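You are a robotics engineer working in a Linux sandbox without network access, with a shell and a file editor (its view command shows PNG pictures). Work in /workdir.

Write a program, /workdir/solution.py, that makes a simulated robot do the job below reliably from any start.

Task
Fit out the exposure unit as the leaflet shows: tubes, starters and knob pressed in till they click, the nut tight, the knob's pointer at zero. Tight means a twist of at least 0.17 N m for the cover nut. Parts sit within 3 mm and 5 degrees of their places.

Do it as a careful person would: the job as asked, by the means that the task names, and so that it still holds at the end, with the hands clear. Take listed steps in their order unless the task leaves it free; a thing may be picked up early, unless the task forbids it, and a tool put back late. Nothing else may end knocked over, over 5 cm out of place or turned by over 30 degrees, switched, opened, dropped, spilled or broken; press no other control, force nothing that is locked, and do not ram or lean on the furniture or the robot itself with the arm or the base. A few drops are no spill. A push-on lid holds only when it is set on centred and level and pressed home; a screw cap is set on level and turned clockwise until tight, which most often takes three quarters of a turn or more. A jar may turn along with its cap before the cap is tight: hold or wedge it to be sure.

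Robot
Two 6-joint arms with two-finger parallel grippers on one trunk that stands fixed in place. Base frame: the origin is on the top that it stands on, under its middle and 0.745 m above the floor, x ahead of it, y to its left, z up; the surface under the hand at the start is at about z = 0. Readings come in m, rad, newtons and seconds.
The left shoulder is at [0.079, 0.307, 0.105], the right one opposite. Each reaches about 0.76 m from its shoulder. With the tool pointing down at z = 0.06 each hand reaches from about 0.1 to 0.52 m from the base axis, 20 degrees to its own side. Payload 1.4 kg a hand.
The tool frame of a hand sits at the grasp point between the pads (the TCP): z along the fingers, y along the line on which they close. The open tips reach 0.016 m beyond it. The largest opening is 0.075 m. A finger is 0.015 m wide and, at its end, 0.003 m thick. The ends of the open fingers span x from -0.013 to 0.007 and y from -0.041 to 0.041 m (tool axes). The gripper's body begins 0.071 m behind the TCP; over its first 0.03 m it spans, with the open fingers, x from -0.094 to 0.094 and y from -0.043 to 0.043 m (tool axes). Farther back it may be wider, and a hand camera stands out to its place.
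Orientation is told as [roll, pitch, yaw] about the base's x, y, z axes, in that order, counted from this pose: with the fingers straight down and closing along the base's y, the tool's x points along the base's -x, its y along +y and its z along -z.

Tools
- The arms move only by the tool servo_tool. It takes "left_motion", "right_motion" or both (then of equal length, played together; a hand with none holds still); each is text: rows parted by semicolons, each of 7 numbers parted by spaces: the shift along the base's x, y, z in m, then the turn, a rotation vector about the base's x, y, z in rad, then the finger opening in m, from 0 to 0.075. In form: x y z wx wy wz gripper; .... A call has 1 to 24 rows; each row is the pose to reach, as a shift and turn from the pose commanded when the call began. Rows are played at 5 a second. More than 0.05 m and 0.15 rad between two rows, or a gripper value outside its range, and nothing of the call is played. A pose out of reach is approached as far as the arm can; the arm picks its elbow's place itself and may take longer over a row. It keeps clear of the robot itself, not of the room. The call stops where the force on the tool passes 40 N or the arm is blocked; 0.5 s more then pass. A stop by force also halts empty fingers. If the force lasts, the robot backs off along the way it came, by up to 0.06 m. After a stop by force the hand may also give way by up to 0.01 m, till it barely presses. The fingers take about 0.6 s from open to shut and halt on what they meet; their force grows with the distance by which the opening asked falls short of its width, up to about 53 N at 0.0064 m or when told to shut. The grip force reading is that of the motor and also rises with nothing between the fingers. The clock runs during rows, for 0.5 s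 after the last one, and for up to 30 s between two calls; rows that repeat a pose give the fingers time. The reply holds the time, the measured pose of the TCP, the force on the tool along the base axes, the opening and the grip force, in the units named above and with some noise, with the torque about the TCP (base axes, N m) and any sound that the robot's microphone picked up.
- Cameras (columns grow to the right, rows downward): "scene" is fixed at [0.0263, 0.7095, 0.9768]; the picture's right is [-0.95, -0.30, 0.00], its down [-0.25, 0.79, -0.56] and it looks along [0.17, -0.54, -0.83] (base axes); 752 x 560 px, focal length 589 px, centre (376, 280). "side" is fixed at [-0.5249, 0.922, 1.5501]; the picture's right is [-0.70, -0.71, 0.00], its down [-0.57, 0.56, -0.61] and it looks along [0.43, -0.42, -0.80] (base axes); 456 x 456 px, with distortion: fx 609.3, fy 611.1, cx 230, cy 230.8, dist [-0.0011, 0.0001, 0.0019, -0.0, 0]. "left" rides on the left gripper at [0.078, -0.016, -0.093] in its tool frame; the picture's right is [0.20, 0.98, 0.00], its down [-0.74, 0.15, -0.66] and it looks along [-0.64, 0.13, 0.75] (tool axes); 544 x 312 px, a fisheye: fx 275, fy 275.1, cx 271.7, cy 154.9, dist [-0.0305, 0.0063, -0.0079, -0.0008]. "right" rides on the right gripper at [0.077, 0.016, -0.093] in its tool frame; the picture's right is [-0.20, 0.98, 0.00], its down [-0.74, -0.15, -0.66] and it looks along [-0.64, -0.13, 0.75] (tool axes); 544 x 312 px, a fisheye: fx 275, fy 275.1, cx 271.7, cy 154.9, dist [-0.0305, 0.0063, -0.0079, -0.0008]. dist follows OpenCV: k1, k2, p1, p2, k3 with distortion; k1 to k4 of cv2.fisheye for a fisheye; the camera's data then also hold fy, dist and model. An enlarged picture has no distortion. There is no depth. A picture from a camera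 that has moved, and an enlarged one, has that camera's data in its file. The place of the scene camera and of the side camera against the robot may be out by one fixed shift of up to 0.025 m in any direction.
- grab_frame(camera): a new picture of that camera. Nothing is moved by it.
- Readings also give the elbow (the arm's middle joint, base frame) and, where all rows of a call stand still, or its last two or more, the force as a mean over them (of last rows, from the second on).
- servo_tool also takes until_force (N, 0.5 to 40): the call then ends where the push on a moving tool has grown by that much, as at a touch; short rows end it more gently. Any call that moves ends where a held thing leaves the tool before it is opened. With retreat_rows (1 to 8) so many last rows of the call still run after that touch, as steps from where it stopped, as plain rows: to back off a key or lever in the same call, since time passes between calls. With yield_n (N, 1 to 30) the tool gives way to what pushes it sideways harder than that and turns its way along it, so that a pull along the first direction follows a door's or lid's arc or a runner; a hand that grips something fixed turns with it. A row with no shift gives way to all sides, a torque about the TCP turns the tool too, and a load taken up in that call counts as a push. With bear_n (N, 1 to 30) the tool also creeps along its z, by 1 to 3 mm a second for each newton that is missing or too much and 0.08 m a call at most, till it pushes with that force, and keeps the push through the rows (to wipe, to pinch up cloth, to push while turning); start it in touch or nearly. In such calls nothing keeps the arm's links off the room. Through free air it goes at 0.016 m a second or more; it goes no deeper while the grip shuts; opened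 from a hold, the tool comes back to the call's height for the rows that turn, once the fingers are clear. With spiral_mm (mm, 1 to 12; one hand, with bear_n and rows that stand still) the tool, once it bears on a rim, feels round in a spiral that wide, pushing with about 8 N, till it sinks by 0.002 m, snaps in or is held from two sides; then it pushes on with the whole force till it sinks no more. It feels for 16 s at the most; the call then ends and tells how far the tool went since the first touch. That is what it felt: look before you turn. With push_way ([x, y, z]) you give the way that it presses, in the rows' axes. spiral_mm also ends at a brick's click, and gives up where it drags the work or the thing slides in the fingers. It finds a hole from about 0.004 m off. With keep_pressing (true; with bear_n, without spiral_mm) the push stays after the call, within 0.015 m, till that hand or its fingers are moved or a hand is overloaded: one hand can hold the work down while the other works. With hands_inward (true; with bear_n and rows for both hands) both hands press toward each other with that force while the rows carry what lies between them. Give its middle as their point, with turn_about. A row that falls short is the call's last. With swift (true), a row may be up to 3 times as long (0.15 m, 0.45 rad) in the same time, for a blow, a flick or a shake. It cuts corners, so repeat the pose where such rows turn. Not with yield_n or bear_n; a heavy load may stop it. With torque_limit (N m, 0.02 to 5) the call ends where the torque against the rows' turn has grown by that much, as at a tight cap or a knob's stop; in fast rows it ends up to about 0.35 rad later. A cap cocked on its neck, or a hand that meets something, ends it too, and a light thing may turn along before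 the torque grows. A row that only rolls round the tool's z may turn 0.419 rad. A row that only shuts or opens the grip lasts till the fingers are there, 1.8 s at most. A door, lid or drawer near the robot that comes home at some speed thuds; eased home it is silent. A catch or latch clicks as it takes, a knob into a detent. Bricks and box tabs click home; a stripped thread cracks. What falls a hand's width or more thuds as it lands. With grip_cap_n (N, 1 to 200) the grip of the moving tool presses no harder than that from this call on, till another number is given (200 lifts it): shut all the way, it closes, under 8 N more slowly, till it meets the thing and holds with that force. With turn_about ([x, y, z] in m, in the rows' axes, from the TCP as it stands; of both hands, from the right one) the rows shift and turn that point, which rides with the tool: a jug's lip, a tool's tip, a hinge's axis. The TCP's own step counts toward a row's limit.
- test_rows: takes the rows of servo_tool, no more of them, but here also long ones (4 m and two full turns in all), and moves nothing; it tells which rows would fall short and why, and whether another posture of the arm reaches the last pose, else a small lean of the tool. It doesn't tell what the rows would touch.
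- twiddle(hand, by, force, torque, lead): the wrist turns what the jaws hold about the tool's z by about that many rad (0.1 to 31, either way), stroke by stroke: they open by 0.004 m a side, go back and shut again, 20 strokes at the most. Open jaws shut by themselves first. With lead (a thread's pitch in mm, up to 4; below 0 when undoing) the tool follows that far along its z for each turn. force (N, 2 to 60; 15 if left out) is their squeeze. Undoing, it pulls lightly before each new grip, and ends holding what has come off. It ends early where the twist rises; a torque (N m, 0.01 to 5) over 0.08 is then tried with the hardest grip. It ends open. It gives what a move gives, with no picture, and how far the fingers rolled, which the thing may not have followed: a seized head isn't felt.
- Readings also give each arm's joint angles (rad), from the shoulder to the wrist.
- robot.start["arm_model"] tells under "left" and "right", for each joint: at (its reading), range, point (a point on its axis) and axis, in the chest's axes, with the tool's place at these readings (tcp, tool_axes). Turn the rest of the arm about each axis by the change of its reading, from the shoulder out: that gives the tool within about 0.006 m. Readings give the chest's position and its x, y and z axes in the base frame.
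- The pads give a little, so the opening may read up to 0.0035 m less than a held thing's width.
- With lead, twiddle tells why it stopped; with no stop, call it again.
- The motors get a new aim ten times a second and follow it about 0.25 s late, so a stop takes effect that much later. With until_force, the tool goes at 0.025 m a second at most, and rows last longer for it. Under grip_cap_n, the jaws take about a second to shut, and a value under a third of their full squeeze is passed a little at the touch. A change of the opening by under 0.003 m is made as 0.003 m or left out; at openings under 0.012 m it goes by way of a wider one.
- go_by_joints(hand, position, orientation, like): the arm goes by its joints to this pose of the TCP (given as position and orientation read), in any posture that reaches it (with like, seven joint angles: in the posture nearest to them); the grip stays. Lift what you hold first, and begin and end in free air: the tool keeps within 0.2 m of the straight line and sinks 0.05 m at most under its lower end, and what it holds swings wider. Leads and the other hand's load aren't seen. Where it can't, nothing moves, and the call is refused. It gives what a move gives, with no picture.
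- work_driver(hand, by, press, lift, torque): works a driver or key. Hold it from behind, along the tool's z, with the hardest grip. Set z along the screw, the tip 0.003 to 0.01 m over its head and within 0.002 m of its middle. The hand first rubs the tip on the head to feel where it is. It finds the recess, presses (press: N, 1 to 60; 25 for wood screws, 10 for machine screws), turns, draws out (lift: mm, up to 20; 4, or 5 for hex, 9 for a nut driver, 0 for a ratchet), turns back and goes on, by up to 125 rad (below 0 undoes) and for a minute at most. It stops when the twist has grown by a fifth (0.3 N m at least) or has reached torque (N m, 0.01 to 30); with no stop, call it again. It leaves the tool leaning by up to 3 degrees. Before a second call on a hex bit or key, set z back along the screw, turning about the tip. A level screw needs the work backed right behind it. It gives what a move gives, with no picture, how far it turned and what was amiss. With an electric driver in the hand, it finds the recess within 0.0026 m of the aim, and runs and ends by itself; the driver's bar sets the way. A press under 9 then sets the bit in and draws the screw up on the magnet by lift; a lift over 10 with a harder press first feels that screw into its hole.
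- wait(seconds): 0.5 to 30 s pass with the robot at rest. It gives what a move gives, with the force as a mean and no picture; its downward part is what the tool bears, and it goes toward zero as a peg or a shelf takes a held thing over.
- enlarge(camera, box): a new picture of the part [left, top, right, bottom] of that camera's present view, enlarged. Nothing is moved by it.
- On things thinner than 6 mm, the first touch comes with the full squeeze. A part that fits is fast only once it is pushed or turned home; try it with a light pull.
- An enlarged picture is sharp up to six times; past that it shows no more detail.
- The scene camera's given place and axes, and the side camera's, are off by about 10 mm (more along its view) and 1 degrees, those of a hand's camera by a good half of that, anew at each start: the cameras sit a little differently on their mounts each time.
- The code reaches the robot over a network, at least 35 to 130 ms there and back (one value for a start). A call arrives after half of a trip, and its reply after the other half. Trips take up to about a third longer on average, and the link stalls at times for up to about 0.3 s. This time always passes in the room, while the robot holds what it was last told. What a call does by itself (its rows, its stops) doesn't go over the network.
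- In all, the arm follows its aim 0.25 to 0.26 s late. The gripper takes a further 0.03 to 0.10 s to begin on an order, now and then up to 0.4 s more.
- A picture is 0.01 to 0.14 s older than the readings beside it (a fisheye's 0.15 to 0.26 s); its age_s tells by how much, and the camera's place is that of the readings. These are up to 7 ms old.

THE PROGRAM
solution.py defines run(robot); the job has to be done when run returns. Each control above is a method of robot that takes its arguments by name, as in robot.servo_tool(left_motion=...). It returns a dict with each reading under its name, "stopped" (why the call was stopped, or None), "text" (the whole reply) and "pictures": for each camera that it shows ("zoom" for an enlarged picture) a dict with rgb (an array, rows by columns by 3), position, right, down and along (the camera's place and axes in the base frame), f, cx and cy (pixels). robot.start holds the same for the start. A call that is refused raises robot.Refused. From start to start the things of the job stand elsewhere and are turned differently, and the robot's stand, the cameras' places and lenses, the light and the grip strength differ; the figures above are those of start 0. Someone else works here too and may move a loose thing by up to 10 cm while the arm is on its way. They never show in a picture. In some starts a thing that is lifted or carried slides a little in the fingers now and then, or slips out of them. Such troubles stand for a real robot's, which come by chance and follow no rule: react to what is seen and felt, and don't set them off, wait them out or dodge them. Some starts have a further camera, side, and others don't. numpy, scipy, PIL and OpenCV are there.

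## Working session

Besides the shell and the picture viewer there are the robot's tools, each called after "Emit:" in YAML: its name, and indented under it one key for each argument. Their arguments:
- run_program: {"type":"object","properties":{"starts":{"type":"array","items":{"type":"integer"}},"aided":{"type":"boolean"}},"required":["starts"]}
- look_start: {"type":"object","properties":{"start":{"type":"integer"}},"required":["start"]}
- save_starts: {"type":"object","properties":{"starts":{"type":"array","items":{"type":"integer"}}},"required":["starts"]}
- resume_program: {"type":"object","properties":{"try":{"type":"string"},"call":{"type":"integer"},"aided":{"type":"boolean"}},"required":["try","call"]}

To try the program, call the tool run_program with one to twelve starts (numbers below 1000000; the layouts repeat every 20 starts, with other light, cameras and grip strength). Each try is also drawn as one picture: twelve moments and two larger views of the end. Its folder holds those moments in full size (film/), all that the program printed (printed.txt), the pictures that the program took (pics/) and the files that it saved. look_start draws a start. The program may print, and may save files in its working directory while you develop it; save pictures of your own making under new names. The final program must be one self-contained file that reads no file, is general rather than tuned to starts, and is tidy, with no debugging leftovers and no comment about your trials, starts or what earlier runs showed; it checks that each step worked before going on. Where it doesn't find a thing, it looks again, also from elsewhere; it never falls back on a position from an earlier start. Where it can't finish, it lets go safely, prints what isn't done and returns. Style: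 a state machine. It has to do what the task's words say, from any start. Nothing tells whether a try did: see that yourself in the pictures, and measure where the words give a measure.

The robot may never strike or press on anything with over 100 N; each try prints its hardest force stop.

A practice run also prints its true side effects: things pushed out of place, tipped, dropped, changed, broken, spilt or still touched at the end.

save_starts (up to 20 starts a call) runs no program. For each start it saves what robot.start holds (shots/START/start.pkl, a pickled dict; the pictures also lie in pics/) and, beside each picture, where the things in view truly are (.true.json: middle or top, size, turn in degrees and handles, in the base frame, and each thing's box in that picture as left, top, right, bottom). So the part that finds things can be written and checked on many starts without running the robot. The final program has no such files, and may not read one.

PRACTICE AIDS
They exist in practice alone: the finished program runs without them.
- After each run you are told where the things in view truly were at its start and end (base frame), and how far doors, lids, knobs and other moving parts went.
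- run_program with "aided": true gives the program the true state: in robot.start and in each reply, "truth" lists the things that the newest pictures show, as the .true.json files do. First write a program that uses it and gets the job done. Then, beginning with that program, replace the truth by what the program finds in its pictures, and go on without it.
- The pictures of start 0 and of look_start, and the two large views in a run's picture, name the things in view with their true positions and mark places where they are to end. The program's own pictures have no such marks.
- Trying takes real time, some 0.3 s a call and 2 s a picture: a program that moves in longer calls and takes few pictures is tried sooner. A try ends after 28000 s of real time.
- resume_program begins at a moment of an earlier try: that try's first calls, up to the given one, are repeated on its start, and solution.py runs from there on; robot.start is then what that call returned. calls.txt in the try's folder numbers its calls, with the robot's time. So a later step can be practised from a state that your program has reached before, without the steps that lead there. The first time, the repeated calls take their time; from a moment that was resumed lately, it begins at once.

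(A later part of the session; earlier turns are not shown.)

```bash
cd /workdir; python3 -c "
import json,pickle,numpy as np
from PIL import Image
ims=[]
for s in range(20):
    d=pickle.load(open(f'shots/{s}/start.pkl','rb'))
    ims.append(d['pictures']['scene']['rgb'])
    print(s, list(d['pictures']), d['pictures']['scene']['position'], d['pictures']['scene']['f'], d['pictures']['scene']['rgb'].shape, d['left_position'], d['right_position'], d['chest position'])
for k in range(5):
    a=ims[4*k:4*k+4]
    Image.fromarray(np.vstack([np.hstack(a[:2]),np.hstack(a[2:])])).save(f'pics/scene_{k}.png')
for s in range(20):
    T={}
    for c in ['scene','left','right','side']:
        try:
            for t in json.load(open(f'shots/{s}/pics/000_{c}.true.json'))['things']:
                T[(t['name'],tuple(t['centre']))]=t
        except Exception as e: pass
    print('---',s)
    for k in sorted(T):
        t=T[k]; print('  ',t['name'],t['centre'],t['size'],t['yaw'],t['tilt'])
"
```

```text
0 ['scene', 'right', 'left', 'side'] [0.0263 0.7095 0.9768] 588.8 (560, 752, 3) [0.3868, 0.4439, 0.1136] [0.3988, -0.2935, 0.1227] [-0.0001, 0.0001, 0.1049]
1 ['scene', 'right', 'left', 'side'] [-0.1655  0.8022  0.8673] 728.1 (560, 752, 3) [0.2978, 0.4234, 0.1129] [0.3985, -0.2937, 0.1211] [0.0001, 0.0001, 0.105]
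2 ['scene', 'right', 'left', 'side'] [-0.3223  0.7779  1.2178] 769.3 (560, 752, 3) [0.2738, 0.4586, 0.1157] [0.3975, -0.2937, 0.1228] [-0.0, 0.0003, 0.1048]
3 ['scene', 'right', 'left', 'side'] [-0.5661  1.1359  0.846 ] 769.3 (560, 752, 3) [0.398, 0.2935, 0.1138] [0.3991, -0.2944, 0.1218] [-0.0, -0.0001, 0.1049]
4 ['scene', 'right', 'left', 'side'] [-0.1625  0.9044  1.2161] 735.9 (560, 752, 3) [0.2629, 0.4707, 0.113] [0.3984, -0.2938, 0.1219] [-0.0001, 0.0001, 0.105]
5 ['scene', 'right', 'left', 'side'] [0.0845 0.1634 1.1791] 639.2 (560, 752, 3) [0.3954, 0.2931, 0.1188] [0.3979, -0.2934, 0.1211] [0.0, -0.0001, 0.105]
6 ['scene', 'right', 'left', 'side'] [-0.1697 -0.2284  1.0389] 687.6 (560, 752, 3) [0.3986, 0.2934, 0.1128] [0.3984, -0.2936, 0.1214] [0.0001, 0.0, 0.105]
7 ['scene', 'right', 'left', 'side'] [-0.174   0.4887  1.017 ] 766.7 (560, 752, 3) [0.3982, 0.2933, 0.1133] [0.399, -0.2943, 0.1215] [-0.0, 0.0, 0.1051]
8 ['scene', 'right', 'left', 'side'] [-0.3094  0.9486  1.1413] 769.3 (560, 752, 3) [0.2708, 0.4624, 0.1126] [0.3984, -0.2941, 0.1214] [0.0001, -0.0, 0.1051]
9 ['scene', 'right', 'left', 'side'] [0.5496 1.0651 1.1065] 754.2 (560, 752, 3) [0.3976, 0.2936, 0.1054] [0.3982, -0.2932, 0.1206] [0.0001, -0.0002, 0.105]
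10 ['scene', 'right', 'left', 'side'] [0.0166 0.2285 1.155 ] 688.6 (560, 752, 3) [0.3982, 0.2937, 0.1136] [0.398, -0.2938, 0.1222] [-0.0, -0.0, 0.105]
11 ['scene', 'right', 'left', 'side'] [-0.4568  0.949   1.0866] 769.3 (560, 752, 3) [0.3981, 0.2933, 0.1129] [0.3993, -0.2938, 0.1216] [-0.0001, 0.0001, 0.1051]
12 ['scene', 'right', 'left', 'side'] [-0.207   0.8415  1.2469] 769.3 (560, 752, 3) [0.3023, 0.4144, 0.1128] [0.3983, -0.294, 0.1214] [0.0001, -0.0, 0.1049]
13 ['scene', 'right', 'left', 'side'] [-0.1845  0.5459  0.9932] 707.9 (560, 752, 3) [0.3017, 0.4161, 0.113] [0.3978, -0.2944, 0.1216] [0.0, 0.0, 0.1052]
14 ['scene', 'right', 'left', 'side'] [-0.0558  0.7347  0.953 ] 629.1 (560, 752, 3) [0.2963, 0.4257, 0.1156] [0.3985, -0.2942, 0.122] [0.0, 0.0001, 0.1051]
15 ['scene', 'right', 'left', 'side'] [-0.2555  0.8281  1.2953] 760.1 (560, 752, 3) [0.3981, 0.294, 0.1066] [0.399, -0.2938, 0.1215] [-0.0, -0.0001, 0.105]
16 ['scene', 'right', 'left', 'side'] [-0.5539  1.0787  0.8536] 769.3 (560, 752, 3) [0.3969, 0.2932, 0.1129] [0.3995, -0.2942, 0.1215] [-0.0, 0.0, 0.1051]
17 ['scene', 'right', 'left', 'side'] [-0.5199  1.0228  0.9789] 769.3 (560, 752, 3) [0.3977, 0.2927, 0.1132] [0.3982, -0.2946, 0.1218] [0.0, 0.0, 0.1049]
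18 ['scene', 'right', 'left', 'side'] [-0.3381  0.6084  0.8631] 701.4 (560, 752, 3) [0.3067, 0.4079, 0.1142] [0.3978, -0.2933, 0.122] [-0.0, -0.0, 0.1049]
19 ['scene', 'right', 'left', 'side'] [-0.2572  0.8986  0.8041] 682.3 (560, 752, 3) [0.3971, 0.293, 0.1133] [0.3986, -0.2944, 0.1218] [0.0, 0.0001, 0.105]
--- 0
   cover nut [0.177, -0.223, 0.017] [0.024, 0.024, 0.016] 39.0 0
   exposure unit [0.33, 0.1, 0.042] [0.33, 0.2, 0.066] -90.0 0
   exposure unit job board [0.42, 0.1, 0.005] [0.94, 0.57, 0.009] -90.0 0
   framed pane [0.506, 0.464, 0.018] [0.238, 0.19, 0.018] -87.0 0
   lamp starter [0.233, -0.361, 0.02] [0.021, 0.021, 0.035] 162.0 91
   lamp starter [0.245, -0.229, 0.027] [0.021, 0.021, 0.035] -90.0 0
   lamp starter [0.248, -0.268, 0.02] [0.021, 0.021, 0.035] -114.0 90
   lamp starter [0.289, -0.208, 0.02] [0.021, 0.021, 0.035] -168.0 90
   reflector [0.472, -0.3, 0.021] [0.185, 0.189, 0.024] -106.0 0
   timer cover [0.39, -0.117, 0.022] [0.076, 0.19, 0.026] -90.0 0
   timer knob [0.198, -0.288, 0.018] [0.03, 0.03, 0.018] -22.0 0
   tube rest [0.22, 0.425, 0.018] [0.14, 0.14, 0.018] -90.0 0
   ultraviolet tube [0.166, 0.425, 0.028] [0.212, 0.015, 0.015] -90.0 0
   ultraviolet tube [0.202, 0.425, 0.028] [0.212, 0.015, 0.015] -90.0 0
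   ultraviolet tube [0.238, 0.425, 0.028] [0.212, 0.015, 0.015] -90.0 0
   ultraviolet tube [0.274, 0.425, 0.028] [0.212, 0.015, 0.015] -90.0 0
--- 1
   cover nut [0.183, -0.128, 0.017] [0.024, 0.024, 0.016] 113.0 0
   exposure unit [0.33, 0.1, 0.042] [0.33, 0.2, 0.066] -90.0 0
   exposure unit job board [0.42, 0.1, 0.005] [0.94, 0.57, 0.009] -90.0 0
   framed pane [0.431, 0.502, 0.018] [0.238, 0.19, 0.018] 103.0 0
   lamp starter [0.228, -0.16, 0.02] [0.021, 0.021, 0.035] -176.0 90
   lamp starter [0.232, -0.398, 0.011] [0.021, 0.021, 0.035] -100.0 90
   lamp starter [0.241, -0.098, 0.02] [0.021, 0.021, 0.035] -138.0 90
   lamp starter [0.262, -0.282, 0.02] [0.021, 0.021, 0.035] -164.0 90
   reflector [0.429, -0.336, 0.021] [0.185, 0.189, 0.024] -45.0 0
   timer cover [0.39, -0.117, 0.022] [0.076, 0.19, 0.026] -90.0 0
   timer knob [0.194, -0.299, 0.018] [0.03, 0.03, 0.018] 32.0 0
   tube rest [0.22, 0.425, 0.018] [0.14, 0.14, 0.018] -90.0 0
   ultraviolet tube [0.166, 0.425, 0.028] [0.212, 0.015, 0.015] -90.0 0
   ultraviolet tube [0.202, 0.425, 0.028] [0.212, 0.015, 0.015] -90.0 0
   ultraviolet tube [0.238, 0.425, 0.028] [0.212, 0.015, 0.015] -90.0 0
   ultraviolet tube [0.274, 0.425, 0.028] [0.212, 0.015, 0.015] -90.0 0
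--- 2
   cover nut [0.195, -0.081, 0.017] [0.024, 0.024, 0.016] 61.0 0
   exposure unit [0.38, 0.15, 0.042] [0.33, 0.2, 0.066] -90.0 0
   exposure unit job board [0.47, 0.15, 0.005] [0.94, 0.57, 0.009] -90.0 0
   framed pane [0.541, 0.527, 0.018] [0.238, 0.19, 0.018] -58.0 0
   lamp starter [0.27, -0.079, 0.02] [0.021, 0.021, 0.035] -108.0 90
   lamp starter [0.277, -0.17, 0.02] [0.021, 0.021, 0.035] -109.0 90
   lamp starter [0.321, -0.407, 0.011] [0.021, 0.021, 0.035] -67.0 90
   lamp starter [0.321, -0.233, 0.02] [0.021, 0.021, 0.035] -64.0 90
   reflector [0.468, -0.276, 0.021] [0.185, 0.189, 0.024] -20.0 0
   timer cover [0.44, -0.067, 0.022] [0.076, 0.19, 0.026] -90.0 0
   timer knob [0.194, -0.234, 0.018] [0.03, 0.03, 0.018] 126.0 0
   tube rest [0.27, 0.475, 0.018] [0.14, 0.14, 0.018] -90.0 0
   ultraviolet tube [0.216, 0.475, 0.028] [0.212, 0.015, 0.015] -90.0 0
   ultraviolet tube [0.252, 0.475, 0.028] [0.212, 0.015, 0.015] -90.0 0
   ultraviolet tube [0.288, 0.475, 0.028] [0.212, 0.015, 0.015] -90.0 0
   ultraviolet tube [0.324, 0.475, 0.028] [0.212, 0.015, 0.015] -90.0 0
--- 3
   cover nut [0.169, -0.039, 0.011] [0.024, 0.024, 0.016] 85.0 90
   exposure unit [0.38, 0.25, 0.042] [0.33, 0.2, 0.066] -90.0 0
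   exposure unit job board [0.47, 0.25, 0.005] [0.94, 0.57, 0.009] -90.0 0
   exposure unit leaflet [0.651, 0.25, 0.142] [0.42, 0.193, 0.265] -90.0 0
   framed pane [0.503, 0.646, 0.018] [0.238, 0.19, 0.018] -69.0 0
   lamp starter [0.274, 0.048, 0.02] [0.021, 0.021, 0.035] 152.0 90
   lamp starter [0.285, -0.196, 0.02] [0.021, 0.021, 0.035] 49.0 90
   lamp starter [0.295, -0.133, 0.027] [0.021, 0.021, 0.035] -90.0 0
   lamp starter [0.295, -0.079, 0.027] [0.021, 0.021, 0.035] -90.0 0
   reflector [0.45, -0.155, 0.021] [0.185, 0.189, 0.024] -54.0 0
   timer cover [0.44, 0.033, 0.022] [0.076, 0.19, 0.026] -90.0 0
   timer knob [0.24, -0.166, 0.018] [0.03, 0.03, 0.018] -173.0 0
   ultraviolet tube [0.216, 0.575, 0.028] [0.212, 0.015, 0.015] -90.0 0
   ultraviolet tube [0.252, 0.575, 0.028] [0.212, 0.015, 0.015] -90.0 0
   ultraviolet tube [0.288, 0.575, 0.028] [0.212, 0.015, 0.015] -90.0 0
   ultraviolet tube [0.324, 0.575, 0.028] [0.212, 0.015, 0.015] -90.0 0
--- 4
   cover nut [0.213, -0.055, 0.017] [0.024, 0.024, 0.016] 100.0 0
   exposure unit [0.38, 0.15, 0.042] [0.33, 0.2, 0.066] -90.0 0
   exposure unit job board [0.47, 0.15, 0.005] [0.94, 0.57, 0.009] -90.0 0
   framed pane [0.462, 0.486, 0.018] [0.238, 0.19, 0.018] -90.0 0
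   lamp starter [0.287, -0.071, 0.02] [0.021, 0.021, 0.035] -155.0 90
   lamp starter [0.291, -0.198, 0.02] [0.021, 0.021, 0.035] -44.0 90
   lamp starter [0.316, -0.118, 0.02] [0.021, 0.021, 0.035] -179.0 90
   lamp starter [0.344, -0.288, 0.02] [0.021, 0.021, 0.035] -38.0 90
   reflector [0.538, -0.217, 0.021] [0.185, 0.189, 0.024] -93.0 0
   timer cover [0.195, 0.077, 0.022] [0.076, 0.19, 0.026] 178.0 0
   timer knob [0.186, -0.244, 0.018] [0.03, 0.03, 0.018] -122.0 0
   tube rest [0.27, 0.475, 0.018] [0.14, 0.14, 0.018] -90.0 0
   ultraviolet tube [0.216, 0.475, 0.028] [0.212, 0.015, 0.015] -90.0 0
   ultraviolet tube [0.252, 0.475, 0.028] [0.212, 0.015, 0.015] -90.0 0
   ultraviolet tube [0.288, 0.475, 0.028] [0.212, 0.015, 0.015] -90.0 0
   ultraviolet tube [0.324, 0.475, 0.028] [0.212, 0.015, 0.015] -90.0 0
--- 5
   cover nut [0.165, -0.05, 0.011] [0.024, 0.024, 0.016] 75.0 90
   exposure unit [0.38, 0.25, 0.042] [0.33, 0.2, 0.066] -90.0 0
   exposure unit job board [0.47, 0.25, 0.005] [0.94, 0.57, 0.009] -90.0 0
   exposure unit leaflet [0.651, 0.25, 0.142] [0.42, 0.193, 0.265] -90.0 0
   framed pane [0.534, 0.647, 0.018] [0.238, 0.19, 0.018] -106.0 0
   lamp starter [0.256, 0.057, 0.02] [0.021, 0.021, 0.035] -159.0 90
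   lamp starter [0.28, -0.202, 0.02] [0.021, 0.021, 0.035] -108.0 90
   lamp starter [0.297, -0.001, 0.02] [0.021, 0.021, 0.035] -59.0 90
   lamp starter [0.307, -0.155, 0.02] [0.021, 0.021, 0.035] 14.0 90
   reflector [0.465, -0.142, 0.021] [0.185, 0.189, 0.024] -15.0 0
   timer cover [0.44, 0.033, 0.022] [0.076, 0.19, 0.026] -90.0 0
   timer knob [0.235, -0.125, 0.018] [0.03, 0.03, 0.018] -160.0 0
   ultraviolet tube [0.216, 0.575, 0.028] [0.212, 0.015, 0.015] -90.0 0
   ultraviolet tube [0.252, 0.575, 0.028] [0.212, 0.015, 0.015] -90.0 0
   ultraviolet tube [0.288, 0.575, 0.028] [0.212, 0.015, 0.015] -90.0 0
   ultraviolet tube [0.324, 0.575, 0.028] [0.212, 0.015, 0.015] -90.0 0
--- 6
   cover nut [0.158, -0.027, 0.017] [0.024, 0.024, 0.016] -172.0 0
   exposure unit [0.33, 0.25, 0.042] [0.33, 0.2, 0.066] -90.0 0
   exposure unit job board [0.42, 0.25, 0.005] [0.94, 0.57, 0.009] -90.0 0
   exposure unit leaflet [0.601, 0.25, 0.142] [0.42, 0.193, 0.265] -90.0 0
   framed pane [0.439, 0.615, 0.018] [0.238, 0.19, 0.018] -4.0 0
   lamp starter [0.201, -0.292, 0.011] [0.021, 0.021, 0.035] -87.0 90
   lamp starter [0.251, 0.037, 0.02] [0.021, 0.021, 0.035] 136.0 90
   lamp starter [0.253, -0.191, 0.02] [0.021, 0.021, 0.035] 88.0 90
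   lamp starter [0.278, -0.057, 0.02] [0.021, 0.021, 0.035] 72.0 90
   reflector [0.452, -0.167, 0.021] [0.185, 0.189, 0.024] 54.0 0
   timer cover [0.39, 0.033, 0.022] [0.076, 0.19, 0.026] -90.0 0
   timer knob [0.185, -0.125, 0.018] [0.03, 0.03, 0.018] -160.0 0
   ultraviolet tube [0.166, 0.575, 0.028] [0.212, 0.015, 0.015] -90.0 0
   ultraviolet tube [0.202, 0.575, 0.028] [0.212, 0.015, 0.015] -90.0 0
   ultraviolet tube [0.238, 0.575, 0.028] [0.212, 0.015, 0.015] -90.0 0
   ultraviolet tube [0.274, 0.575, 0.028] [0.212, 0.015, 0.015] -90.0 0
--- 7
   cover nut [0.175, -0.063, 0.01] [0.024, 0.024, 0.016] -33.0 15
   exposure unit [0.38, 0.05, 0.042] [0.33, 0.2, 0.066] -90.0 0
   exposure unit job board [0.47, 0.05, 0.005] [0.94, 0.57, 0.009] -90.0 0
   framed pane [0.497, 0.429, 0.018] [0.238, 0.19, 0.018] -163.0 0
   lamp starter [0.263, -0.215, 0.02] [0.021, 0.021, 0.035] 134.0 90
   lamp starter [0.284, -0.379, 0.02] [0.021, 0.021, 0.035] 108.0 90
   lamp starter [0.295, -0.333, 0.027] [0.021, 0.021, 0.035] -90.0 0
   lamp starter [0.313, -0.279, 0.02] [0.021, 0.021, 0.035] 67.0 90
   reflector [0.485, -0.359, 0.021] [0.185, 0.189, 0.024] 150.0 0
   timer cover [0.44, -0.167, 0.022] [0.076, 0.19, 0.026] -90.0 0
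   timer knob [0.235, -0.325, 0.018] [0.03, 0.03, 0.018] -160.0 0
   tube rest [0.27, 0.375, 0.018] [0.14, 0.14, 0.018] -90.0 0
   ultraviolet tube [0.216, 0.375, 0.028] [0.212, 0.015, 0.015] -90.0 0
   ultraviolet tube [0.252, 0.375, 0.028] [0.212, 0.015, 0.015] -90.0 0
   ultraviolet tube [0.288, 0.375, 0.028] [0.212, 0.015, 0.015] -90.0 0
   ultraviolet tube [0.324, 0.375, 0.028] [0.212, 0.015, 0.015] -90.0 0
--- 8
   cover nut [0.188, -0.075, 0.017] [0.024, 0.024, 0.016] 163.0 0
   exposure unit [0.38, 0.15, 0.042] [0.33, 0.2, 0.066] -90.0 0
   exposure unit job board [0.47, 0.15, 0.005] [0.94, 0.57, 0.009] -90.0 0
   framed pane [0.544, 0.534, 0.018] [0.238, 0.19, 0.018] -121.0 0
   lamp starter [0.253, -0.292, 0.02] [0.021, 0.021, 0.035] -46.0 90
   lamp starter [0.289, -0.071, 0.02] [0.021, 0.021, 0.035] 163.0 90
   lamp starter [0.295, -0.233, 0.027] [0.021, 0.021, 0.035] -90.0 0
   lamp starter [0.295, -0.179, 0.027] [0.021, 0.021, 0.035] -90.0 0
   reflector [0.467, -0.283, 0.021] [0.185, 0.189, 0.024] -108.0 0
   timer cover [0.44, -0.067, 0.022] [0.076, 0.19, 0.026] -90.0 0
   timer knob [0.235, -0.225, 0.018] [0.03, 0.03, 0.018] -160.0 0
   tube rest [0.27, 0.475, 0.018] [0.14, 0.14, 0.018] -90.0 0
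   ultraviolet tube [0.216, 0.475, 0.028] [0.212, 0.015, 0.015] -90.0 0
   ultraviolet tube [0.252, 0.475, 0.028] [0.212, 0.015, 0.015] -90.0 0
   ultraviolet tube [0.288, 0.475, 0.028] [0.212, 0.015, 0.015] -90.0 0
   ultraviolet tube [0.324, 0.475, 0.028] [0.212, 0.015, 0.015] -90.0 0
--- 9
   cover nut [0.203, -0.161, 0.017] [0.024, 0.024, 0.016] 140.0 0
   exposure unit [0.38, 0.05, 0.042] [0.33, 0.2, 0.066] -90.0 0
   exposure unit job board [0.47, 0.05, 0.005] [0.94, 0.57, 0.009] -90.0 0
   framed pane [0.506, 0.451, 0.018] [0.238, 0.19, 0.018] -166.0 0
   lamp starter [0.26, -0.38, 0.02] [0.021, 0.021, 0.035] 117.0 90
   lamp starter [0.26, -0.161, 0.02] [0.021, 0.021, 0.035] -169.0 90
   lamp starter [0.295, -0.333, 0.027] [0.021, 0.021, 0.035] -90.0 0
   lamp starter [0.337, -0.241, 0.02] [0.021, 0.021, 0.035] -154.0 90
   reflector [0.503, -0.334, 0.021] [0.185, 0.189, 0.024] -97.0 0
   timer cover [0.44, -0.167, 0.022] [0.076, 0.19, 0.026] -90.0 0
   timer knob [0.241, -0.295, 0.018] [0.03, 0.03, 0.018] -145.0 0
   tube rest [0.27, 0.375, 0.018] [0.14, 0.14, 0.018] -90.0 0
   ultraviolet tube [0.216, 0.375, 0.028] [0.212, 0.015, 0.015] -90.0 0
   ultraviolet tube [0.252, 0.375, 0.028] [0.212, 0.015, 0.015] -90.0 0
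   ultraviolet tube [0.288, 0.375, 0.028] [0.212, 0.015, 0.015] -90.0 0
   ultraviolet tube [0.324, 0.375, 0.028] [0.212, 0.015, 0.015] -90.0 0
--- 10
   cover nut [0.227, -0.163, 0.017] [0.024, 0.024, 0.016] 156.0 0
   exposure unit [0.38, 0.05, 0.042] [0.33, 0.2, 0.066] -90.0 0
   exposure unit job board [0.47, 0.05, 0.005] [0.94, 0.57, 0.009] -90.0 0
   framed pane [0.508, 0.469, 0.018] [0.238, 0.19, 0.018] -59.0 0
   lamp starter [0.252, -0.233, 0.02] [0.021, 0.021, 0.035] -23.0 90
   lamp starter [0.264, -0.403, 0.02] [0.021, 0.021, 0.035] 31.0 90
   lamp starter [0.295, -0.333, 0.027] [0.021, 0.021, 0.035] -90.0 0
   lamp starter [0.295, -0.279, 0.027] [0.021, 0.021, 0.035] -90.0 0
   reflector [0.491, -0.319, 0.021] [0.185, 0.189, 0.024] 90.0 0
   timer cover [0.44, -0.167, 0.022] [0.076, 0.19, 0.026] -90.0 0
   timer knob [0.223, -0.31, 0.018] [0.03, 0.03, 0.018] 108.0 0
   tube rest [0.27, 0.375, 0.018] [0.14, 0.14, 0.018] -90.0 0
   ultraviolet tube [0.216, 0.375, 0.028] [0.212, 0.015, 0.015] -90.0 0
   ultraviolet tube [0.252, 0.375, 0.028] [0.212, 0.015, 0.015] -90.0 0
   ultraviolet tube [0.288, 0.375, 0.028] [0.212, 0.015, 0.015] -90.0 0
   ultraviolet tube [0.324, 0.375, 0.028] [0.212, 0.015, 0.015] -90.0 0
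--- 11
   cover nut [0.209, -0.027, 0.017] [0.024, 0.024, 0.016] 65.0 0
   exposure unit [0.38, 0.25, 0.042] [0.33, 0.2, 0.066] -90.0 0
   exposure unit job board [0.47, 0.25, 0.005] [0.94, 0.57, 0.009] -90.0 0
   exposure unit leaflet [0.651, 0.25, 0.142] [0.42, 0.193, 0.265] -90.0 0
   framed pane [0.549, 0.613, 0.018] [0.238, 0.19, 0.018] 90.0 0
   lamp starter [0.266, 0.048, 0.02] [0.021, 0.021, 0.035] -16.0 90
   lamp starter [0.295, -0.133, 0.027] [0.021, 0.021, 0.035] -90.0 0
   lamp starter [0.329, -0.19, 0.02] [0.021, 0.021, 0.035] -154.0 90
   lamp starter [0.339, -0.087, 0.02] [0.021, 0.021, 0.035] 0.0 90
   reflector [0.523, -0.155, 0.021] [0.185, 0.189, 0.024] 17.0 0
   timer cover [0.44, 0.033, 0.022] [0.076, 0.19, 0.026] -90.0 0
   timer knob [0.235, -0.159, 0.018] [0.03, 0.03, 0.018] 100.0 0
   ultraviolet tube [0.216, 0.575, 0.028] [0.212, 0.015, 0.015] -90.0 0
   ultraviolet tube [0.252, 0.575, 0.028] [0.212, 0.015, 0.015] -90.0 0
   ultraviolet tube [0.288, 0.575, 0.028] [0.212, 0.015, 0.015] -90.0 0
   ultraviolet tube [0.324, 0.575, 0.028] [0.212, 0.015, 0.015] -90.0 0
--- 12
   cover nut [0.162, -0.219, 0.017] [0.024, 0.024, 0.016] 125.0 0
   exposure unit [0.33, 0.1, 0.042] [0.33, 0.2, 0.066] -90.0 0
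   exposure unit job board [0.42, 0.1, 0.005] [0.94, 0.57, 0.009] -90.0 0
   framed pane [0.457, 0.51, 0.018] [0.238, 0.19, 0.018] -23.0 0
   lamp starter [0.202, -0.34, 0.02] [0.021, 0.021, 0.035] 173.0 90
   lamp starter [0.211, -0.104, 0.02] [0.021, 0.021, 0.035] 73.0 90
   lamp starter [0.219, -0.228, 0.02] [0.021, 0.021, 0.035] 55.0 90
   lamp starter [0.245, -0.283, 0.027] [0.021, 0.021, 0.035] -90.0 0
   reflector [0.389, -0.3, 0.021] [0.185, 0.189, 0.024] -96.0 0
   timer cover [0.39, -0.117, 0.022] [0.076, 0.19, 0.026] -90.0 0
   timer knob [0.139, -0.323, 0.018] [0.03, 0.03, 0.018] -9.0 0
   tube rest [0.22, 0.425, 0.018] [0.14, 0.14, 0.018] -90.0 0
   ultraviolet tube [0.166, 0.425, 0.028] [0.212, 0.015, 0.015] -90.0 0
   ultraviolet tube [0.202, 0.425, 0.028] [0.212, 0.015, 0.015] -90.0 0
   ultraviolet tube [0.238, 0.425, 0.028] [0.212, 0.015, 0.015] -90.0 0
   ultraviolet tube [0.274, 0.425, 0.028] [0.212, 0.015, 0.015] -90.0 0
--- 13
   cover nut [0.155, -0.224, 0.017] [0.024, 0.024, 0.016] -178.0 0
   exposure unit [0.33, 0.1, 0.042] [0.33, 0.2, 0.066] -90.0 0
   exposure unit job board [0.42, 0.1, 0.005] [0.94, 0.57, 0.009] -90.0 0
   framed pane [0.471, 0.472, 0.018] [0.238, 0.19, 0.018] -14.0 0
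   lamp starter [0.201, -0.137, 0.02] [0.021, 0.021, 0.035] -141.0 90
   lamp starter [0.207, -0.336, 0.02] [0.021, 0.021, 0.035] 12.0 90
   lamp starter [0.254, -0.182, 0.02] [0.021, 0.021, 0.035] 72.0 90
   lamp starter [0.28, -0.362, 0.02] [0.021, 0.021, 0.035] -164.0 91
   reflector [0.485, -0.279, 0.021] [0.185, 0.189, 0.024] -179.0 0
   timer cover [0.39, -0.117, 0.022] [0.076, 0.19, 0.026] -90.0 0
   timer knob [0.152, -0.275, 0.018] [0.03, 0.03, 0.018] 80.0 0
   tube rest [0.22, 0.425, 0.018] [0.14, 0.14, 0.018] -90.0 0
   ultraviolet tube [0.166, 0.425, 0.028] [0.212, 0.015, 0.015] -90.0 0
   ultraviolet tube [0.202, 0.425, 0.028] [0.212, 0.015, 0.015] -90.0 0
   ultraviolet tube [0.238, 0.425, 0.028] [0.212, 0.015, 0.015] -90.0 0
   ultraviolet tube [0.274, 0.425, 0.028] [0.212, 0.015, 0.015] -90.0 0
--- 14
   cover nut [0.217, -0.129, 0.017] [0.024, 0.024, 0.016] 88.0 0
   exposure unit [0.33, 0.1, 0.042] [0.33, 0.2, 0.066] -90.0 0
   exposure unit job board [0.42, 0.1, 0.005] [0.94, 0.57, 0.009] -90.0 0
   framed pane [0.44, 0.486, 0.018] [0.238, 0.19, 0.018] 69.0 0
   lamp starter [0.236, -0.307, 0.02] [0.021, 0.021, 0.035] 114.0 90
   lamp starter [0.24, -0.357, 0.02] [0.021, 0.021, 0.035] 174.0 90
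   lamp starter [0.265, -0.153, 0.02] [0.021, 0.021, 0.035] 169.0 90
   lamp starter [0.281, -0.205, 0.02] [0.021, 0.021, 0.035] 149.0 90
   reflector [0.44, -0.295, 0.021] [0.185, 0.189, 0.024] 61.0 0
   timer cover [0.39, -0.117, 0.022] [0.076, 0.19, 0.026] -90.0 0
   timer knob [0.162, -0.246, 0.018] [0.03, 0.03, 0.018] -68.0 0
   tube rest [0.22, 0.425, 0.018] [0.14, 0.14, 0.018] -90.0 0
   ultraviolet tube [0.166, 0.425, 0.028] [0.212, 0.015, 0.015] -90.0 0
   ultraviolet tube [0.202, 0.425, 0.028] [0.212, 0.015, 0.015] -90.0 0
   ultraviolet tube [0.238, 0.425, 0.028] [0.212, 0.015, 0.015] -90.0 0
   ultraviolet tube [0.274, 0.425, 0.028] [0.212, 0.015, 0.015] -90.0 0
--- 15
   cover nut [0.172, 0.034, 0.011] [0.024, 0.024, 0.016] 91.0 90
   exposure unit [0.38, 0.25, 0.042] [0.33, 0.2, 0.066] -90.0 0
   exposure unit job board [0.47, 0.25, 0.005] [0.94, 0.57, 0.009] -90.0 0
   exposure unit leaflet [0.651, 0.25, 0.142] [0.42, 0.193, 0.265] -90.0 0
   framed pane [0.462, 0.586, 0.018] [0.238, 0.19, 0.018] -90.0 0
   lamp starter [0.251, 0.036, 0.02] [0.021, 0.021, 0.035] -140.0 90
   lamp starter [0.284, -0.183, 0.02] [0.021, 0.021, 0.035] -84.0 90
   lamp starter [0.295, -0.133, 0.027] [0.021, 0.021, 0.035] -90.0 0
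   lamp starter [0.295, -0.079, 0.027] [0.021, 0.021, 0.035] -90.0 0
   reflector [0.458, -0.184, 0.021] [0.185, 0.189, 0.024] 94.0 0
   timer cover [0.44, 0.033, 0.022] [0.076, 0.19, 0.026] -90.0 0
   timer knob [0.236, -0.094, 0.018] [0.03, 0.03, 0.018] 156.0 0
   ultraviolet tube [0.216, 0.575, 0.028] [0.212, 0.015, 0.015] -90.0 0
   ultraviolet tube [0.252, 0.575, 0.028] [0.212, 0.015, 0.015] -90.0 0
   ultraviolet tube [0.288, 0.575, 0.028] [0.212, 0.015, 0.015] -90.0 0
   ultraviolet tube [0.324, 0.575, 0.028] [0.212, 0.015, 0.015] -90.0 0
--- 16
   cover nut [0.216, -0.03, 0.017] [0.024, 0.024, 0.016] -113.0 0
   exposure unit [0.38, 0.25, 0.042] [0.33, 0.2, 0.066] -90.0 0
   exposure unit job board [0.47, 0.25, 0.005] [0.94, 0.57, 0.009] -90.0 0
   exposure unit leaflet [0.651, 0.25, 0.142] [0.42, 0.193, 0.265] -90.0 0
   framed pane [0.515, 0.61, 0.018] [0.238, 0.19, 0.018] -91.0 0
   lamp starter [0.268, 0.006, 0.02] [0.021, 0.021, 0.035] -144.0 90
   lamp starter [0.288, -0.171, 0.02] [0.021, 0.021, 0.035] 43.0 90
   lamp starter [0.295, -0.079, 0.027] [0.021, 0.021, 0.035] -90.0 0
   lamp starter [0.302, -0.117, 0.02] [0.021, 0.021, 0.035] -149.0 90
   reflector [0.483, -0.2, 0.021] [0.185, 0.189, 0.024] 92.0 0
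   timer cover [0.44, 0.033, 0.022] [0.076, 0.19, 0.026] -90.0 0
   timer knob [0.208, -0.139, 0.018] [0.03, 0.03, 0.018] 5.0 0
   ultraviolet tube [0.216, 0.575, 0.028] [0.212, 0.015, 0.015] -90.0 0
   ultraviolet tube [0.252, 0.575, 0.028] [0.212, 0.015, 0.015] -90.0 0
   ultraviolet tube [0.288, 0.575, 0.028] [0.212, 0.015, 0.015] -90.0 0
   ultraviolet tube [0.324, 0.575, 0.028] [0.212, 0.015, 0.015] -90.0 0
--- 17
   cover nut [0.195, -0.09, 0.017] [0.024, 0.024, 0.016] 92.0 0
   exposure unit [0.38, 0.25, 0.042] [0.33, 0.2, 0.066] -90.0 0
   exposure unit job board [0.47, 0.25, 0.005] [0.94, 0.57, 0.009] -90.0 0
   exposure unit leaflet [0.651, 0.25, 0.142] [0.42, 0.193, 0.265] -90.0 0
   framed pane [0.462, 0.586, 0.018] [0.238, 0.19, 0.018] -90.0 0
   lamp starter [0.295, -0.079, 0.027] [0.021, 0.021, 0.035] -90.0 0
   lamp starter [0.298, -0.038, 0.02] [0.021, 0.021, 0.035] -143.0 90
   lamp starter [0.311, -0.149, 0.02] [0.021, 0.021, 0.035] 44.0 90
   lamp starter [0.323, -0.19, 0.02] [0.021, 0.021, 0.035] -5.0 90
   reflector [0.485, -0.187, 0.021] [0.185, 0.189, 0.024] 145.0 0
   timer cover [0.44, 0.033, 0.022] [0.076, 0.19, 0.026] -90.0 0
   timer knob [0.241, -0.135, 0.018] [0.03, 0.03, 0.018] -67.0 0
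   ultraviolet tube [0.216, 0.575, 0.028] [0.212, 0.015, 0.015] -90.0 0
   ultraviolet tube [0.252, 0.575, 0.028] [0.212, 0.015, 0.015] -90.0 0
   ultraviolet tube [0.288, 0.575, 0.028] [0.212, 0.015, 0.015] -90.0 0
   ultraviolet tube [0.324, 0.575, 0.028] [0.212, 0.015, 0.015] -90.0 0
--- 18
   cover nut [0.147, -0.224, 0.017] [0.024, 0.024, 0.016] -165.0 0
   exposure unit [0.33, 0.1, 0.042] [0.33, 0.2, 0.066] -90.0 0
   exposure unit job board [0.42, 0.1, 0.005] [0.94, 0.57, 0.009] -90.0 0
   framed pane [0.412, 0.436, 0.018] [0.238, 0.19, 0.018] -90.0 0
   lamp starter [0.204, -0.152, 0.02] [0.021, 0.021, 0.035] 138.0 90
   lamp starter [0.264, -0.326, 0.02] [0.021, 0.021, 0.035] 85.0 90
   lamp starter [0.267, -0.174, 0.02] [0.021, 0.021, 0.035] -3.0 90
   lamp starter [0.274, -0.252, 0.02] [0.021, 0.021, 0.035] -122.0 90
   reflector [0.431, -0.345, 0.021] [0.185, 0.189, 0.024] -64.0 0
   timer cover [0.39, -0.117, 0.022] [0.076, 0.19, 0.026] -90.0 0
   timer knob [0.185, -0.275, 0.018] [0.03, 0.03, 0.018] -160.0 0
   tube rest [0.22, 0.425, 0.018] [0.14, 0.14, 0.018] -90.0 0
   ultraviolet tube [0.166, 0.425, 0.028] [0.212, 0.015, 0.015] -90.0 0
   ultraviolet tube [0.202, 0.425, 0.028] [0.212, 0.015, 0.015] -90.0 0
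   ultraviolet tube [0.238, 0.425, 0.028] [0.212, 0.015, 0.015] -90.0 0
   ultraviolet tube [0.274, 0.425, 0.028] [0.212, 0.015, 0.015] -90.0 0
--- 19
   cover nut [0.164, -0.103, 0.011] [0.024, 0.024, 0.016] 88.0 90
   exposure unit [0.38, 0.25, 0.042] [0.33, 0.2, 0.066] -90.0 0
   exposure unit job board [0.47, 0.25, 0.005] [0.94, 0.57, 0.009] -90.0 0
   exposure unit leaflet [0.651, 0.25, 0.142] [0.42, 0.193, 0.265] -90.0 0
   framed pane [0.504, 0.651, 0.018] [0.238, 0.19, 0.018] -72.0 0
   lamp starter [0.267, -0.059, 0.02] [0.021, 0.021, 0.035] -122.0 90
   lamp starter [0.29, 0.005, 0.02] [0.021, 0.021, 0.035] 167.0 90
   lamp starter [0.295, -0.187, 0.027] [0.021, 0.021, 0.035] -90.0 0
   lamp starter [0.295, -0.133, 0.027] [0.021, 0.021, 0.035] -90.0 0
   reflector [0.463, -0.196, 0.021] [0.185, 0.189, 0.024] 88.0 0
   timer cover [0.178, 0.03, 0.021] [0.076, 0.19, 0.026] -165.0 8
   timer knob [0.25, -0.148, 0.018] [0.03, 0.03, 0.018] 57.0 0
   ultraviolet tube [0.216, 0.575, 0.028] [0.212, 0.015, 0.015] -90.0 0
   ultraviolet tube [0.252, 0.575, 0.028] [0.212, 0.015, 0.015] -90.0 0
   ultraviolet tube [0.288, 0.575, 0.028] [0.212, 0.015, 0.015] -90.0 0
   ultraviolet tube [0.324, 0.575, 0.028] [0.212, 0.015, 0.015] -90.0 0
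```

View /workdir/pics/scene_0.png

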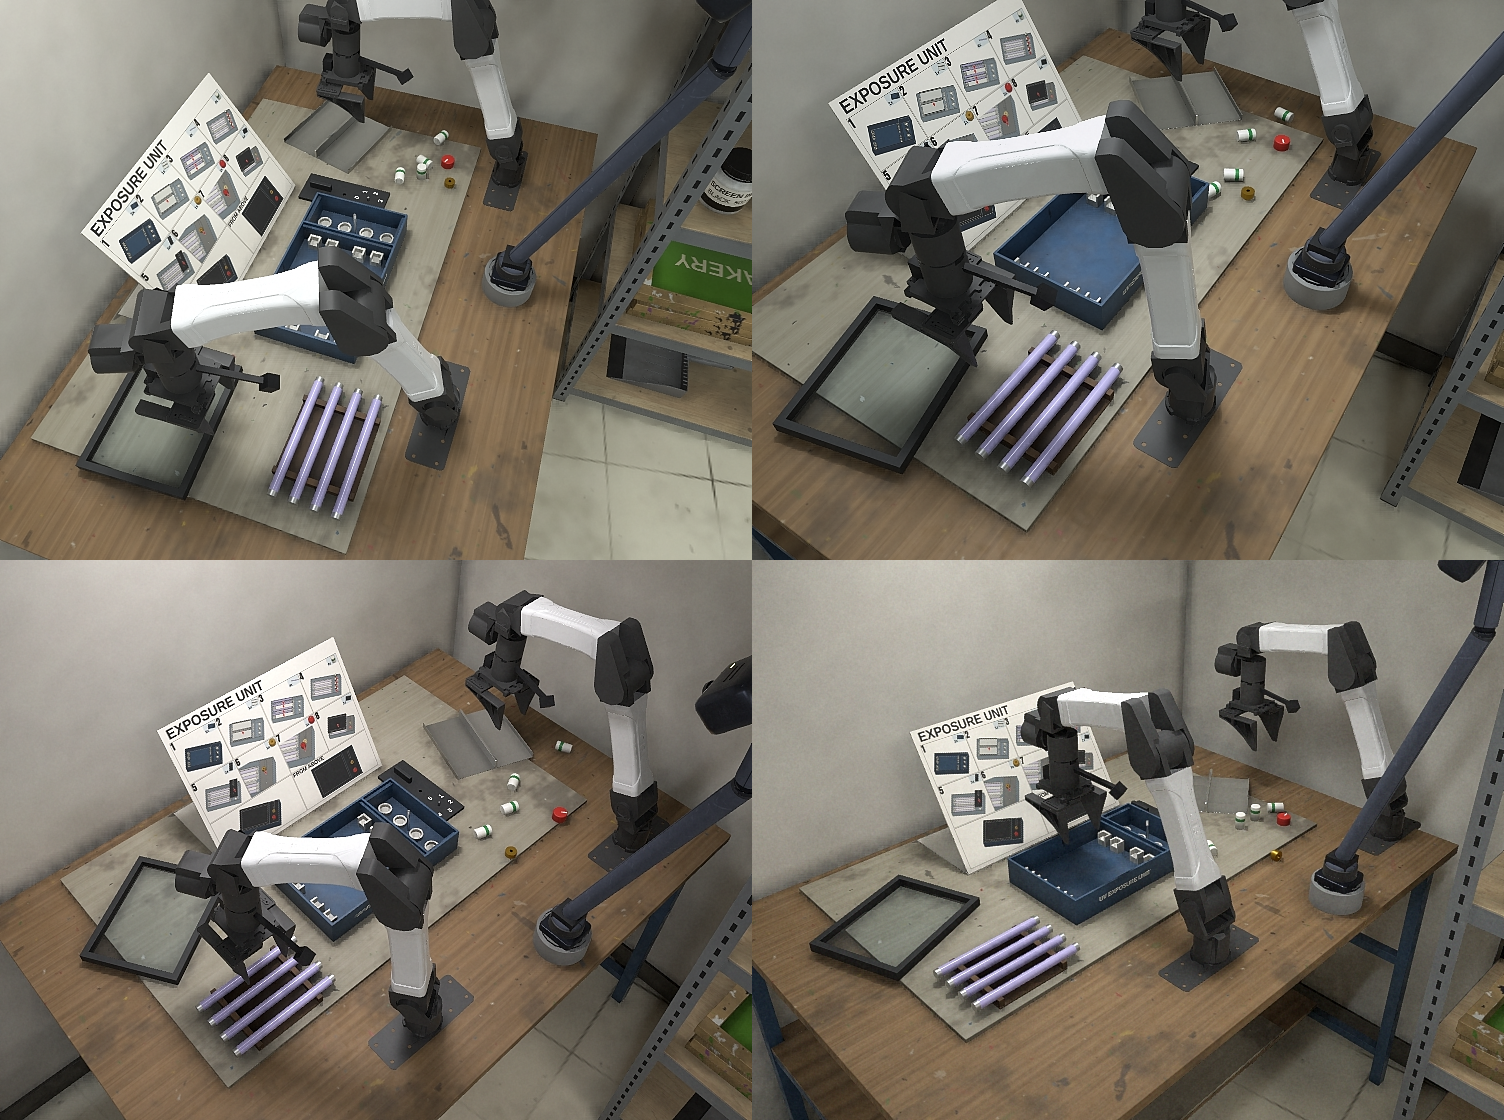

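View /workdir/pics/scene_1.png

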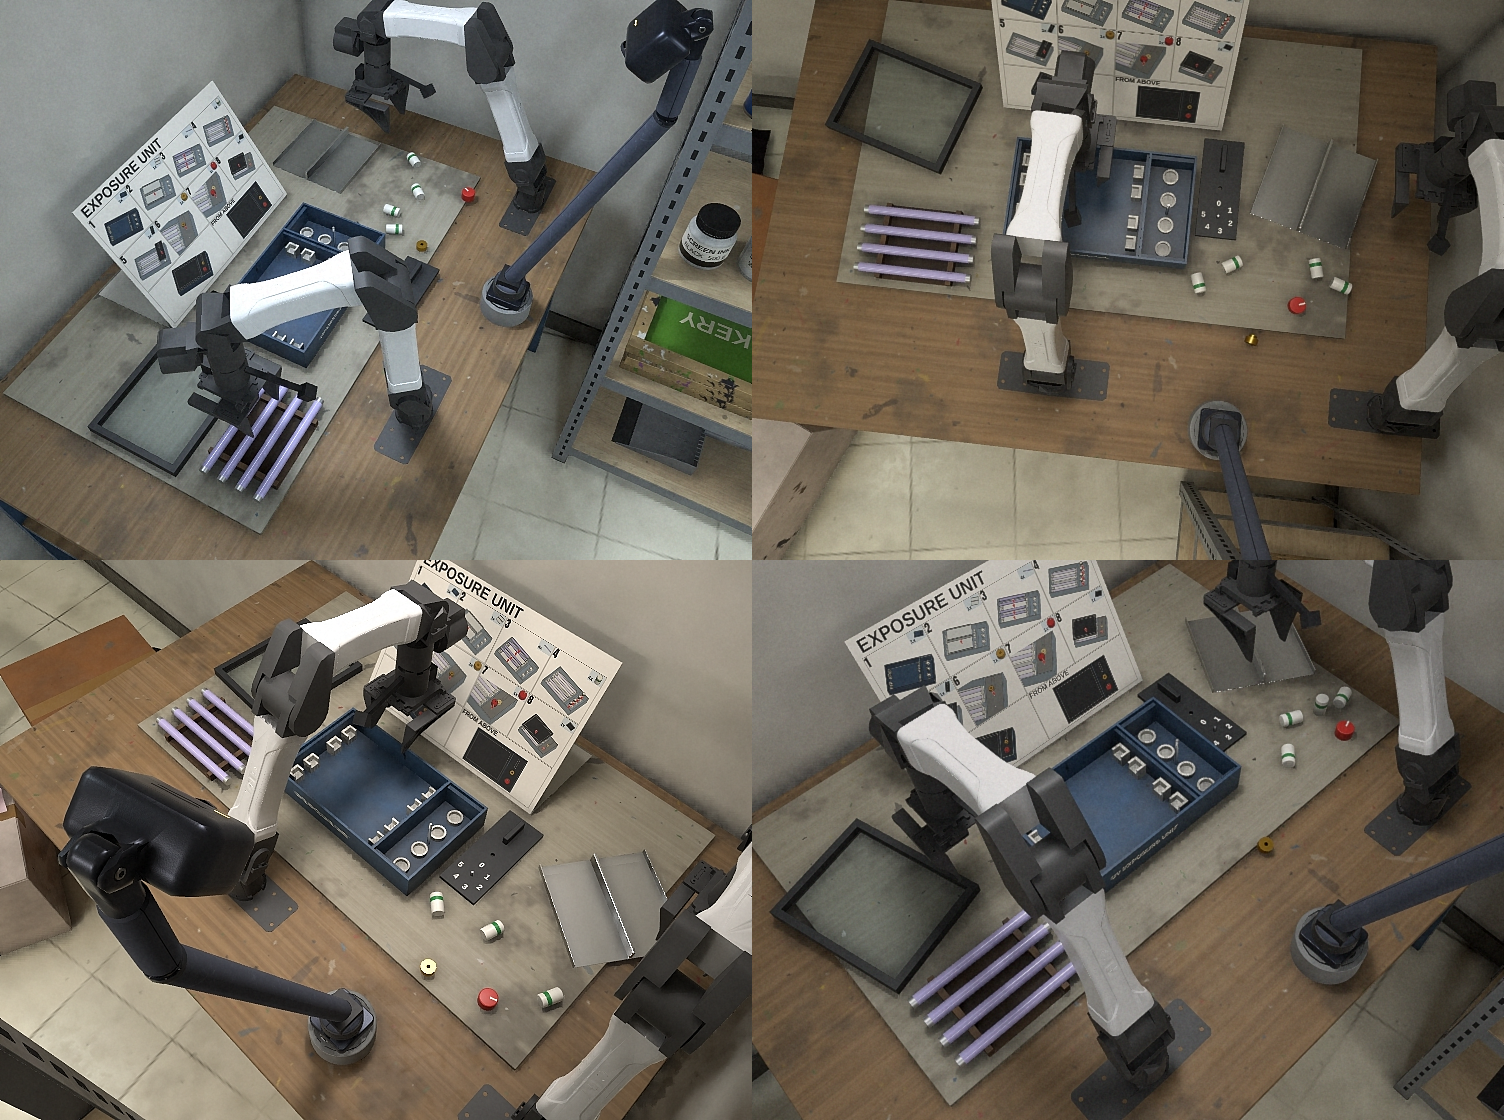

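```bash
cd /workdir; cat > solution.py <<'EOF'
import numpy as np
from PIL import Image
def run(robot):
    r = robot.servo_tool(left_motion="0 0.04 0.02 0 0 0 0.075; 0 0.08 0.04 0 0 0 0.075;0 0.12 0.06 0 0 0 0.075;0 0.16 0.06 0 0 0 0.075")
    print(r['text']); print(list(r['pictures']))
    r = robot.grab_frame(camera='scene')
    print(r['text']); print(r.keys())
    for box in ([150,70,390,310],[160,130,280,250],[250,90,370,210],[200,190,320,310],[270,160,390,280],[270,200,470,400],[400,130,580,310], [80,280,260,460],[180,370,360,550]):
        r = robot.enlarge(camera='scene', box=box)
        print(r['text'])
        p = r['pictures']['zoom']
        print({a:(b if a!='rgb' else b.shape) for a,b in p.items()})
EOF
```

```text
(no output)
```

Emit:
run_program:
  starts: [2]
  aided: true

```text
start 2: the program ran to its end; ended at 2 s after 11 calls; force stops 0; side effects: none; picture: runs/002_start2/film.png
truly, at the start (base frame, m): reflector middle [0.468, -0.276, 0.021], turned -20.0 degrees; timer cover middle [0.44, -0.067, 0.022], turned -90.0 degrees; framed pane middle [0.541, 0.527, 0.018], turned -58.0 degrees; cover nut middle [0.195, -0.081, 0.017], turned 61.0 degrees; timer knob middle [0.194, -0.234, 0.018], turned 126.0 degrees; ultraviolet tube middle [0.216, 0.475, 0.028], turned -90.0 degrees; lamp starter middle [0.27, -0.079, 0.02], turned -108.0 degrees; ultraviolet tube middle [0.252, 0.475, 0.028], turned -90.0 degrees; lamp starter middle [0.277, -0.17, 0.02], turned -109.0 degrees; ultraviolet tube middle [0.288, 0.475, 0.028], turned -90.0 degrees; lamp starter middle [0.321, -0.233, 0.02], turned -64.0 degrees; ultraviolet tube middle [0.324, 0.475, 0.028], turned -90.0 degrees; lamp starter middle [0.321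, -0.407, 0.011], turned -67.0 degrees; tube rest middle [0.27, 0.475, 0.018], turned -90.0 degrees; exposure unit middle [0.38, 0.15, 0.042], turned -90.0 degrees; exposure unit job board middle [0.47, 0.15, 0.005], turned -90.0 degrees
truly, at the end (base frame, m): reflector middle [0.468, -0.276, 0.021], turned -20.0 degrees; timer cover middle [0.44, -0.067, 0.022], turned -90.0 degrees; framed pane middle [0.541, 0.527, 0.018], turned -58.0 degrees; cover nut middle [0.195, -0.081, 0.017], turned 61.0 degrees; timer knob middle [0.194, -0.234, 0.018], turned 126.0 degrees; ultraviolet tube middle [0.216, 0.475, 0.028], turned -90.0 degrees; lamp starter middle [0.27, -0.079, 0.02], turned -108.0 degrees; ultraviolet tube middle [0.252, 0.475, 0.028], turned -90.0 degrees; lamp starter middle [0.277, -0.17, 0.02], turned -109.0 degrees; ultraviolet tube middle [0.288, 0.475, 0.028], turned -90.0 degrees; lamp starter middle [0.321, -0.233, 0.02], turned -64.0 degrees; ultraviolet tube middle [0.324, 0.475, 0.028], turned -90.0 degrees; lamp starter middle [0.321, -0.407, 0.011], turned -67.0 degrees; tube rest middle [0.27, 0.475, 0.018], turned -90.0 degrees; exposure unit middle [0.38, 0.15, 0.042], turned -90.0 degrees
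3, 'cy': 490.0, 'age_s': 0.076, 'rgb': (560, 752, 3)}
4.67 times; it has an f, cx and cy of its own
{'position': array([-0.3223,  0.7779,  1.2178]), 'right': array([-0.6742, -0.7386,  0.    ]), 'down': array([-0.5676,  0.5181, -0.6398]), 'along': array([ 0.4725, -0.4313, -0.7686]), 'f': 3590.0, 'cx': 1104.0, 'cy': 700.0, 'age_s': 0.09, 'rgb': (560, 752, 3)}
4.67 times; it has an f, cx and cy of its own
{'position': array([-0.3223,  0.7779,  1.2178]), 'right': array([-0.6742, -0.7386,  0.    ]), 'down': array([-0.5676,  0.5181, -0.6398]), 'along': array([ 0.4725, -0.4313, -0.7686]), 'f': 3590.0, 'cx': 684.0, 'cy': 886.7, 'age_s': 0.093, 'rgb': (560, 752, 3)}
4.67 times; it has an f, cx and cy of its own
{'position': array([-0.3223,  0.7779,  1.2178]), 'right': array([-0.6742, -0.7386,  0.    ]), 'down': array([-0.5676,  0.5181, -0.6398]), 'along': array([ 0.4725, -0.4313, -0.7686]), 'f': 3590.0, 'cx': 917.3, 'cy': 420.0, 'age_s': 0.106, 'rgb': (560, 752, 3)}
4.67 times; it has an f, cx and cy of its own
{'position': array([-0.3223,  0.7779,  1.2178]), 'right': array([-0.6742, -0.7386,  0.    ]), 'down': array([-0.5676,  0.5181, -0.6398]), 'along': array([ 0.4725, -0.4313, -0.7686]), 'f': 3590.0, 'cx': 590.7, 'cy': 560.0, 'age_s': 0.053, 'rgb': (560, 752, 3)}
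2.80 times; it has an f, cx and cy of its own
{'position': array([-0.3223,  0.7779,  1.2178]), 'right': array([-0.6742, -0.7386,  0.    ]), 'down': array([-0.5676,  0.5181, -0.6398]), 'along': array([ 0.4725, -0.4313, -0.7686]), 'f': 2154.0, 'cx': 392.8, 'cy': 224.0, 'age_s': 0.057, 'rgb': (560, 752, 3)}
3.11 times; it has an f, cx and cy of its own
{'position': array([-0.3223,  0.7779,  1.2178]), 'right': array([-0.6742, -0.7386,  0.    ]), 'down': array([-0.5676,  0.5181, -0.6398]), 'along': array([ 0.4725, -0.4313, -0.7686]), 'f': 2393.4, 'cx': 21.3, 'cy': 466.7, 'age_s': 0.06, 'rgb': (560, 752, 3)}
3.11 times; it has an f, cx and cy of its own
{'position': array([-0.3223,  0.7779,  1.2178]), 'right': array([-0.6742, -0.7386,  0.    ]), 'down': array([-0.5676,  0.5181, -0.6398]), 'along': array([ 0.4725, -0.4313, -0.7686]), 'f': 2393.4, 'cx': 1016.9, 'cy': 0.0, 'age_s': 0.073, 'rgb': (560, 752, 3)}
3.11 times; it has an f, cx and cy of its own
{'position': array([-0.3223,  0.7779,  1.2178]), 'right': array([-0.6742, -0.7386,  0.    ]), 'down': array([-0.5676,  0.5181, -0.6398]), 'along': array([ 0.4725, -0.4313, -0.7686]), 'f': 2393.4, 'cx': 705.8, 'cy': -280.0, 'age_s': 0.087, 'rgb': (560, 752, 3)}
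```

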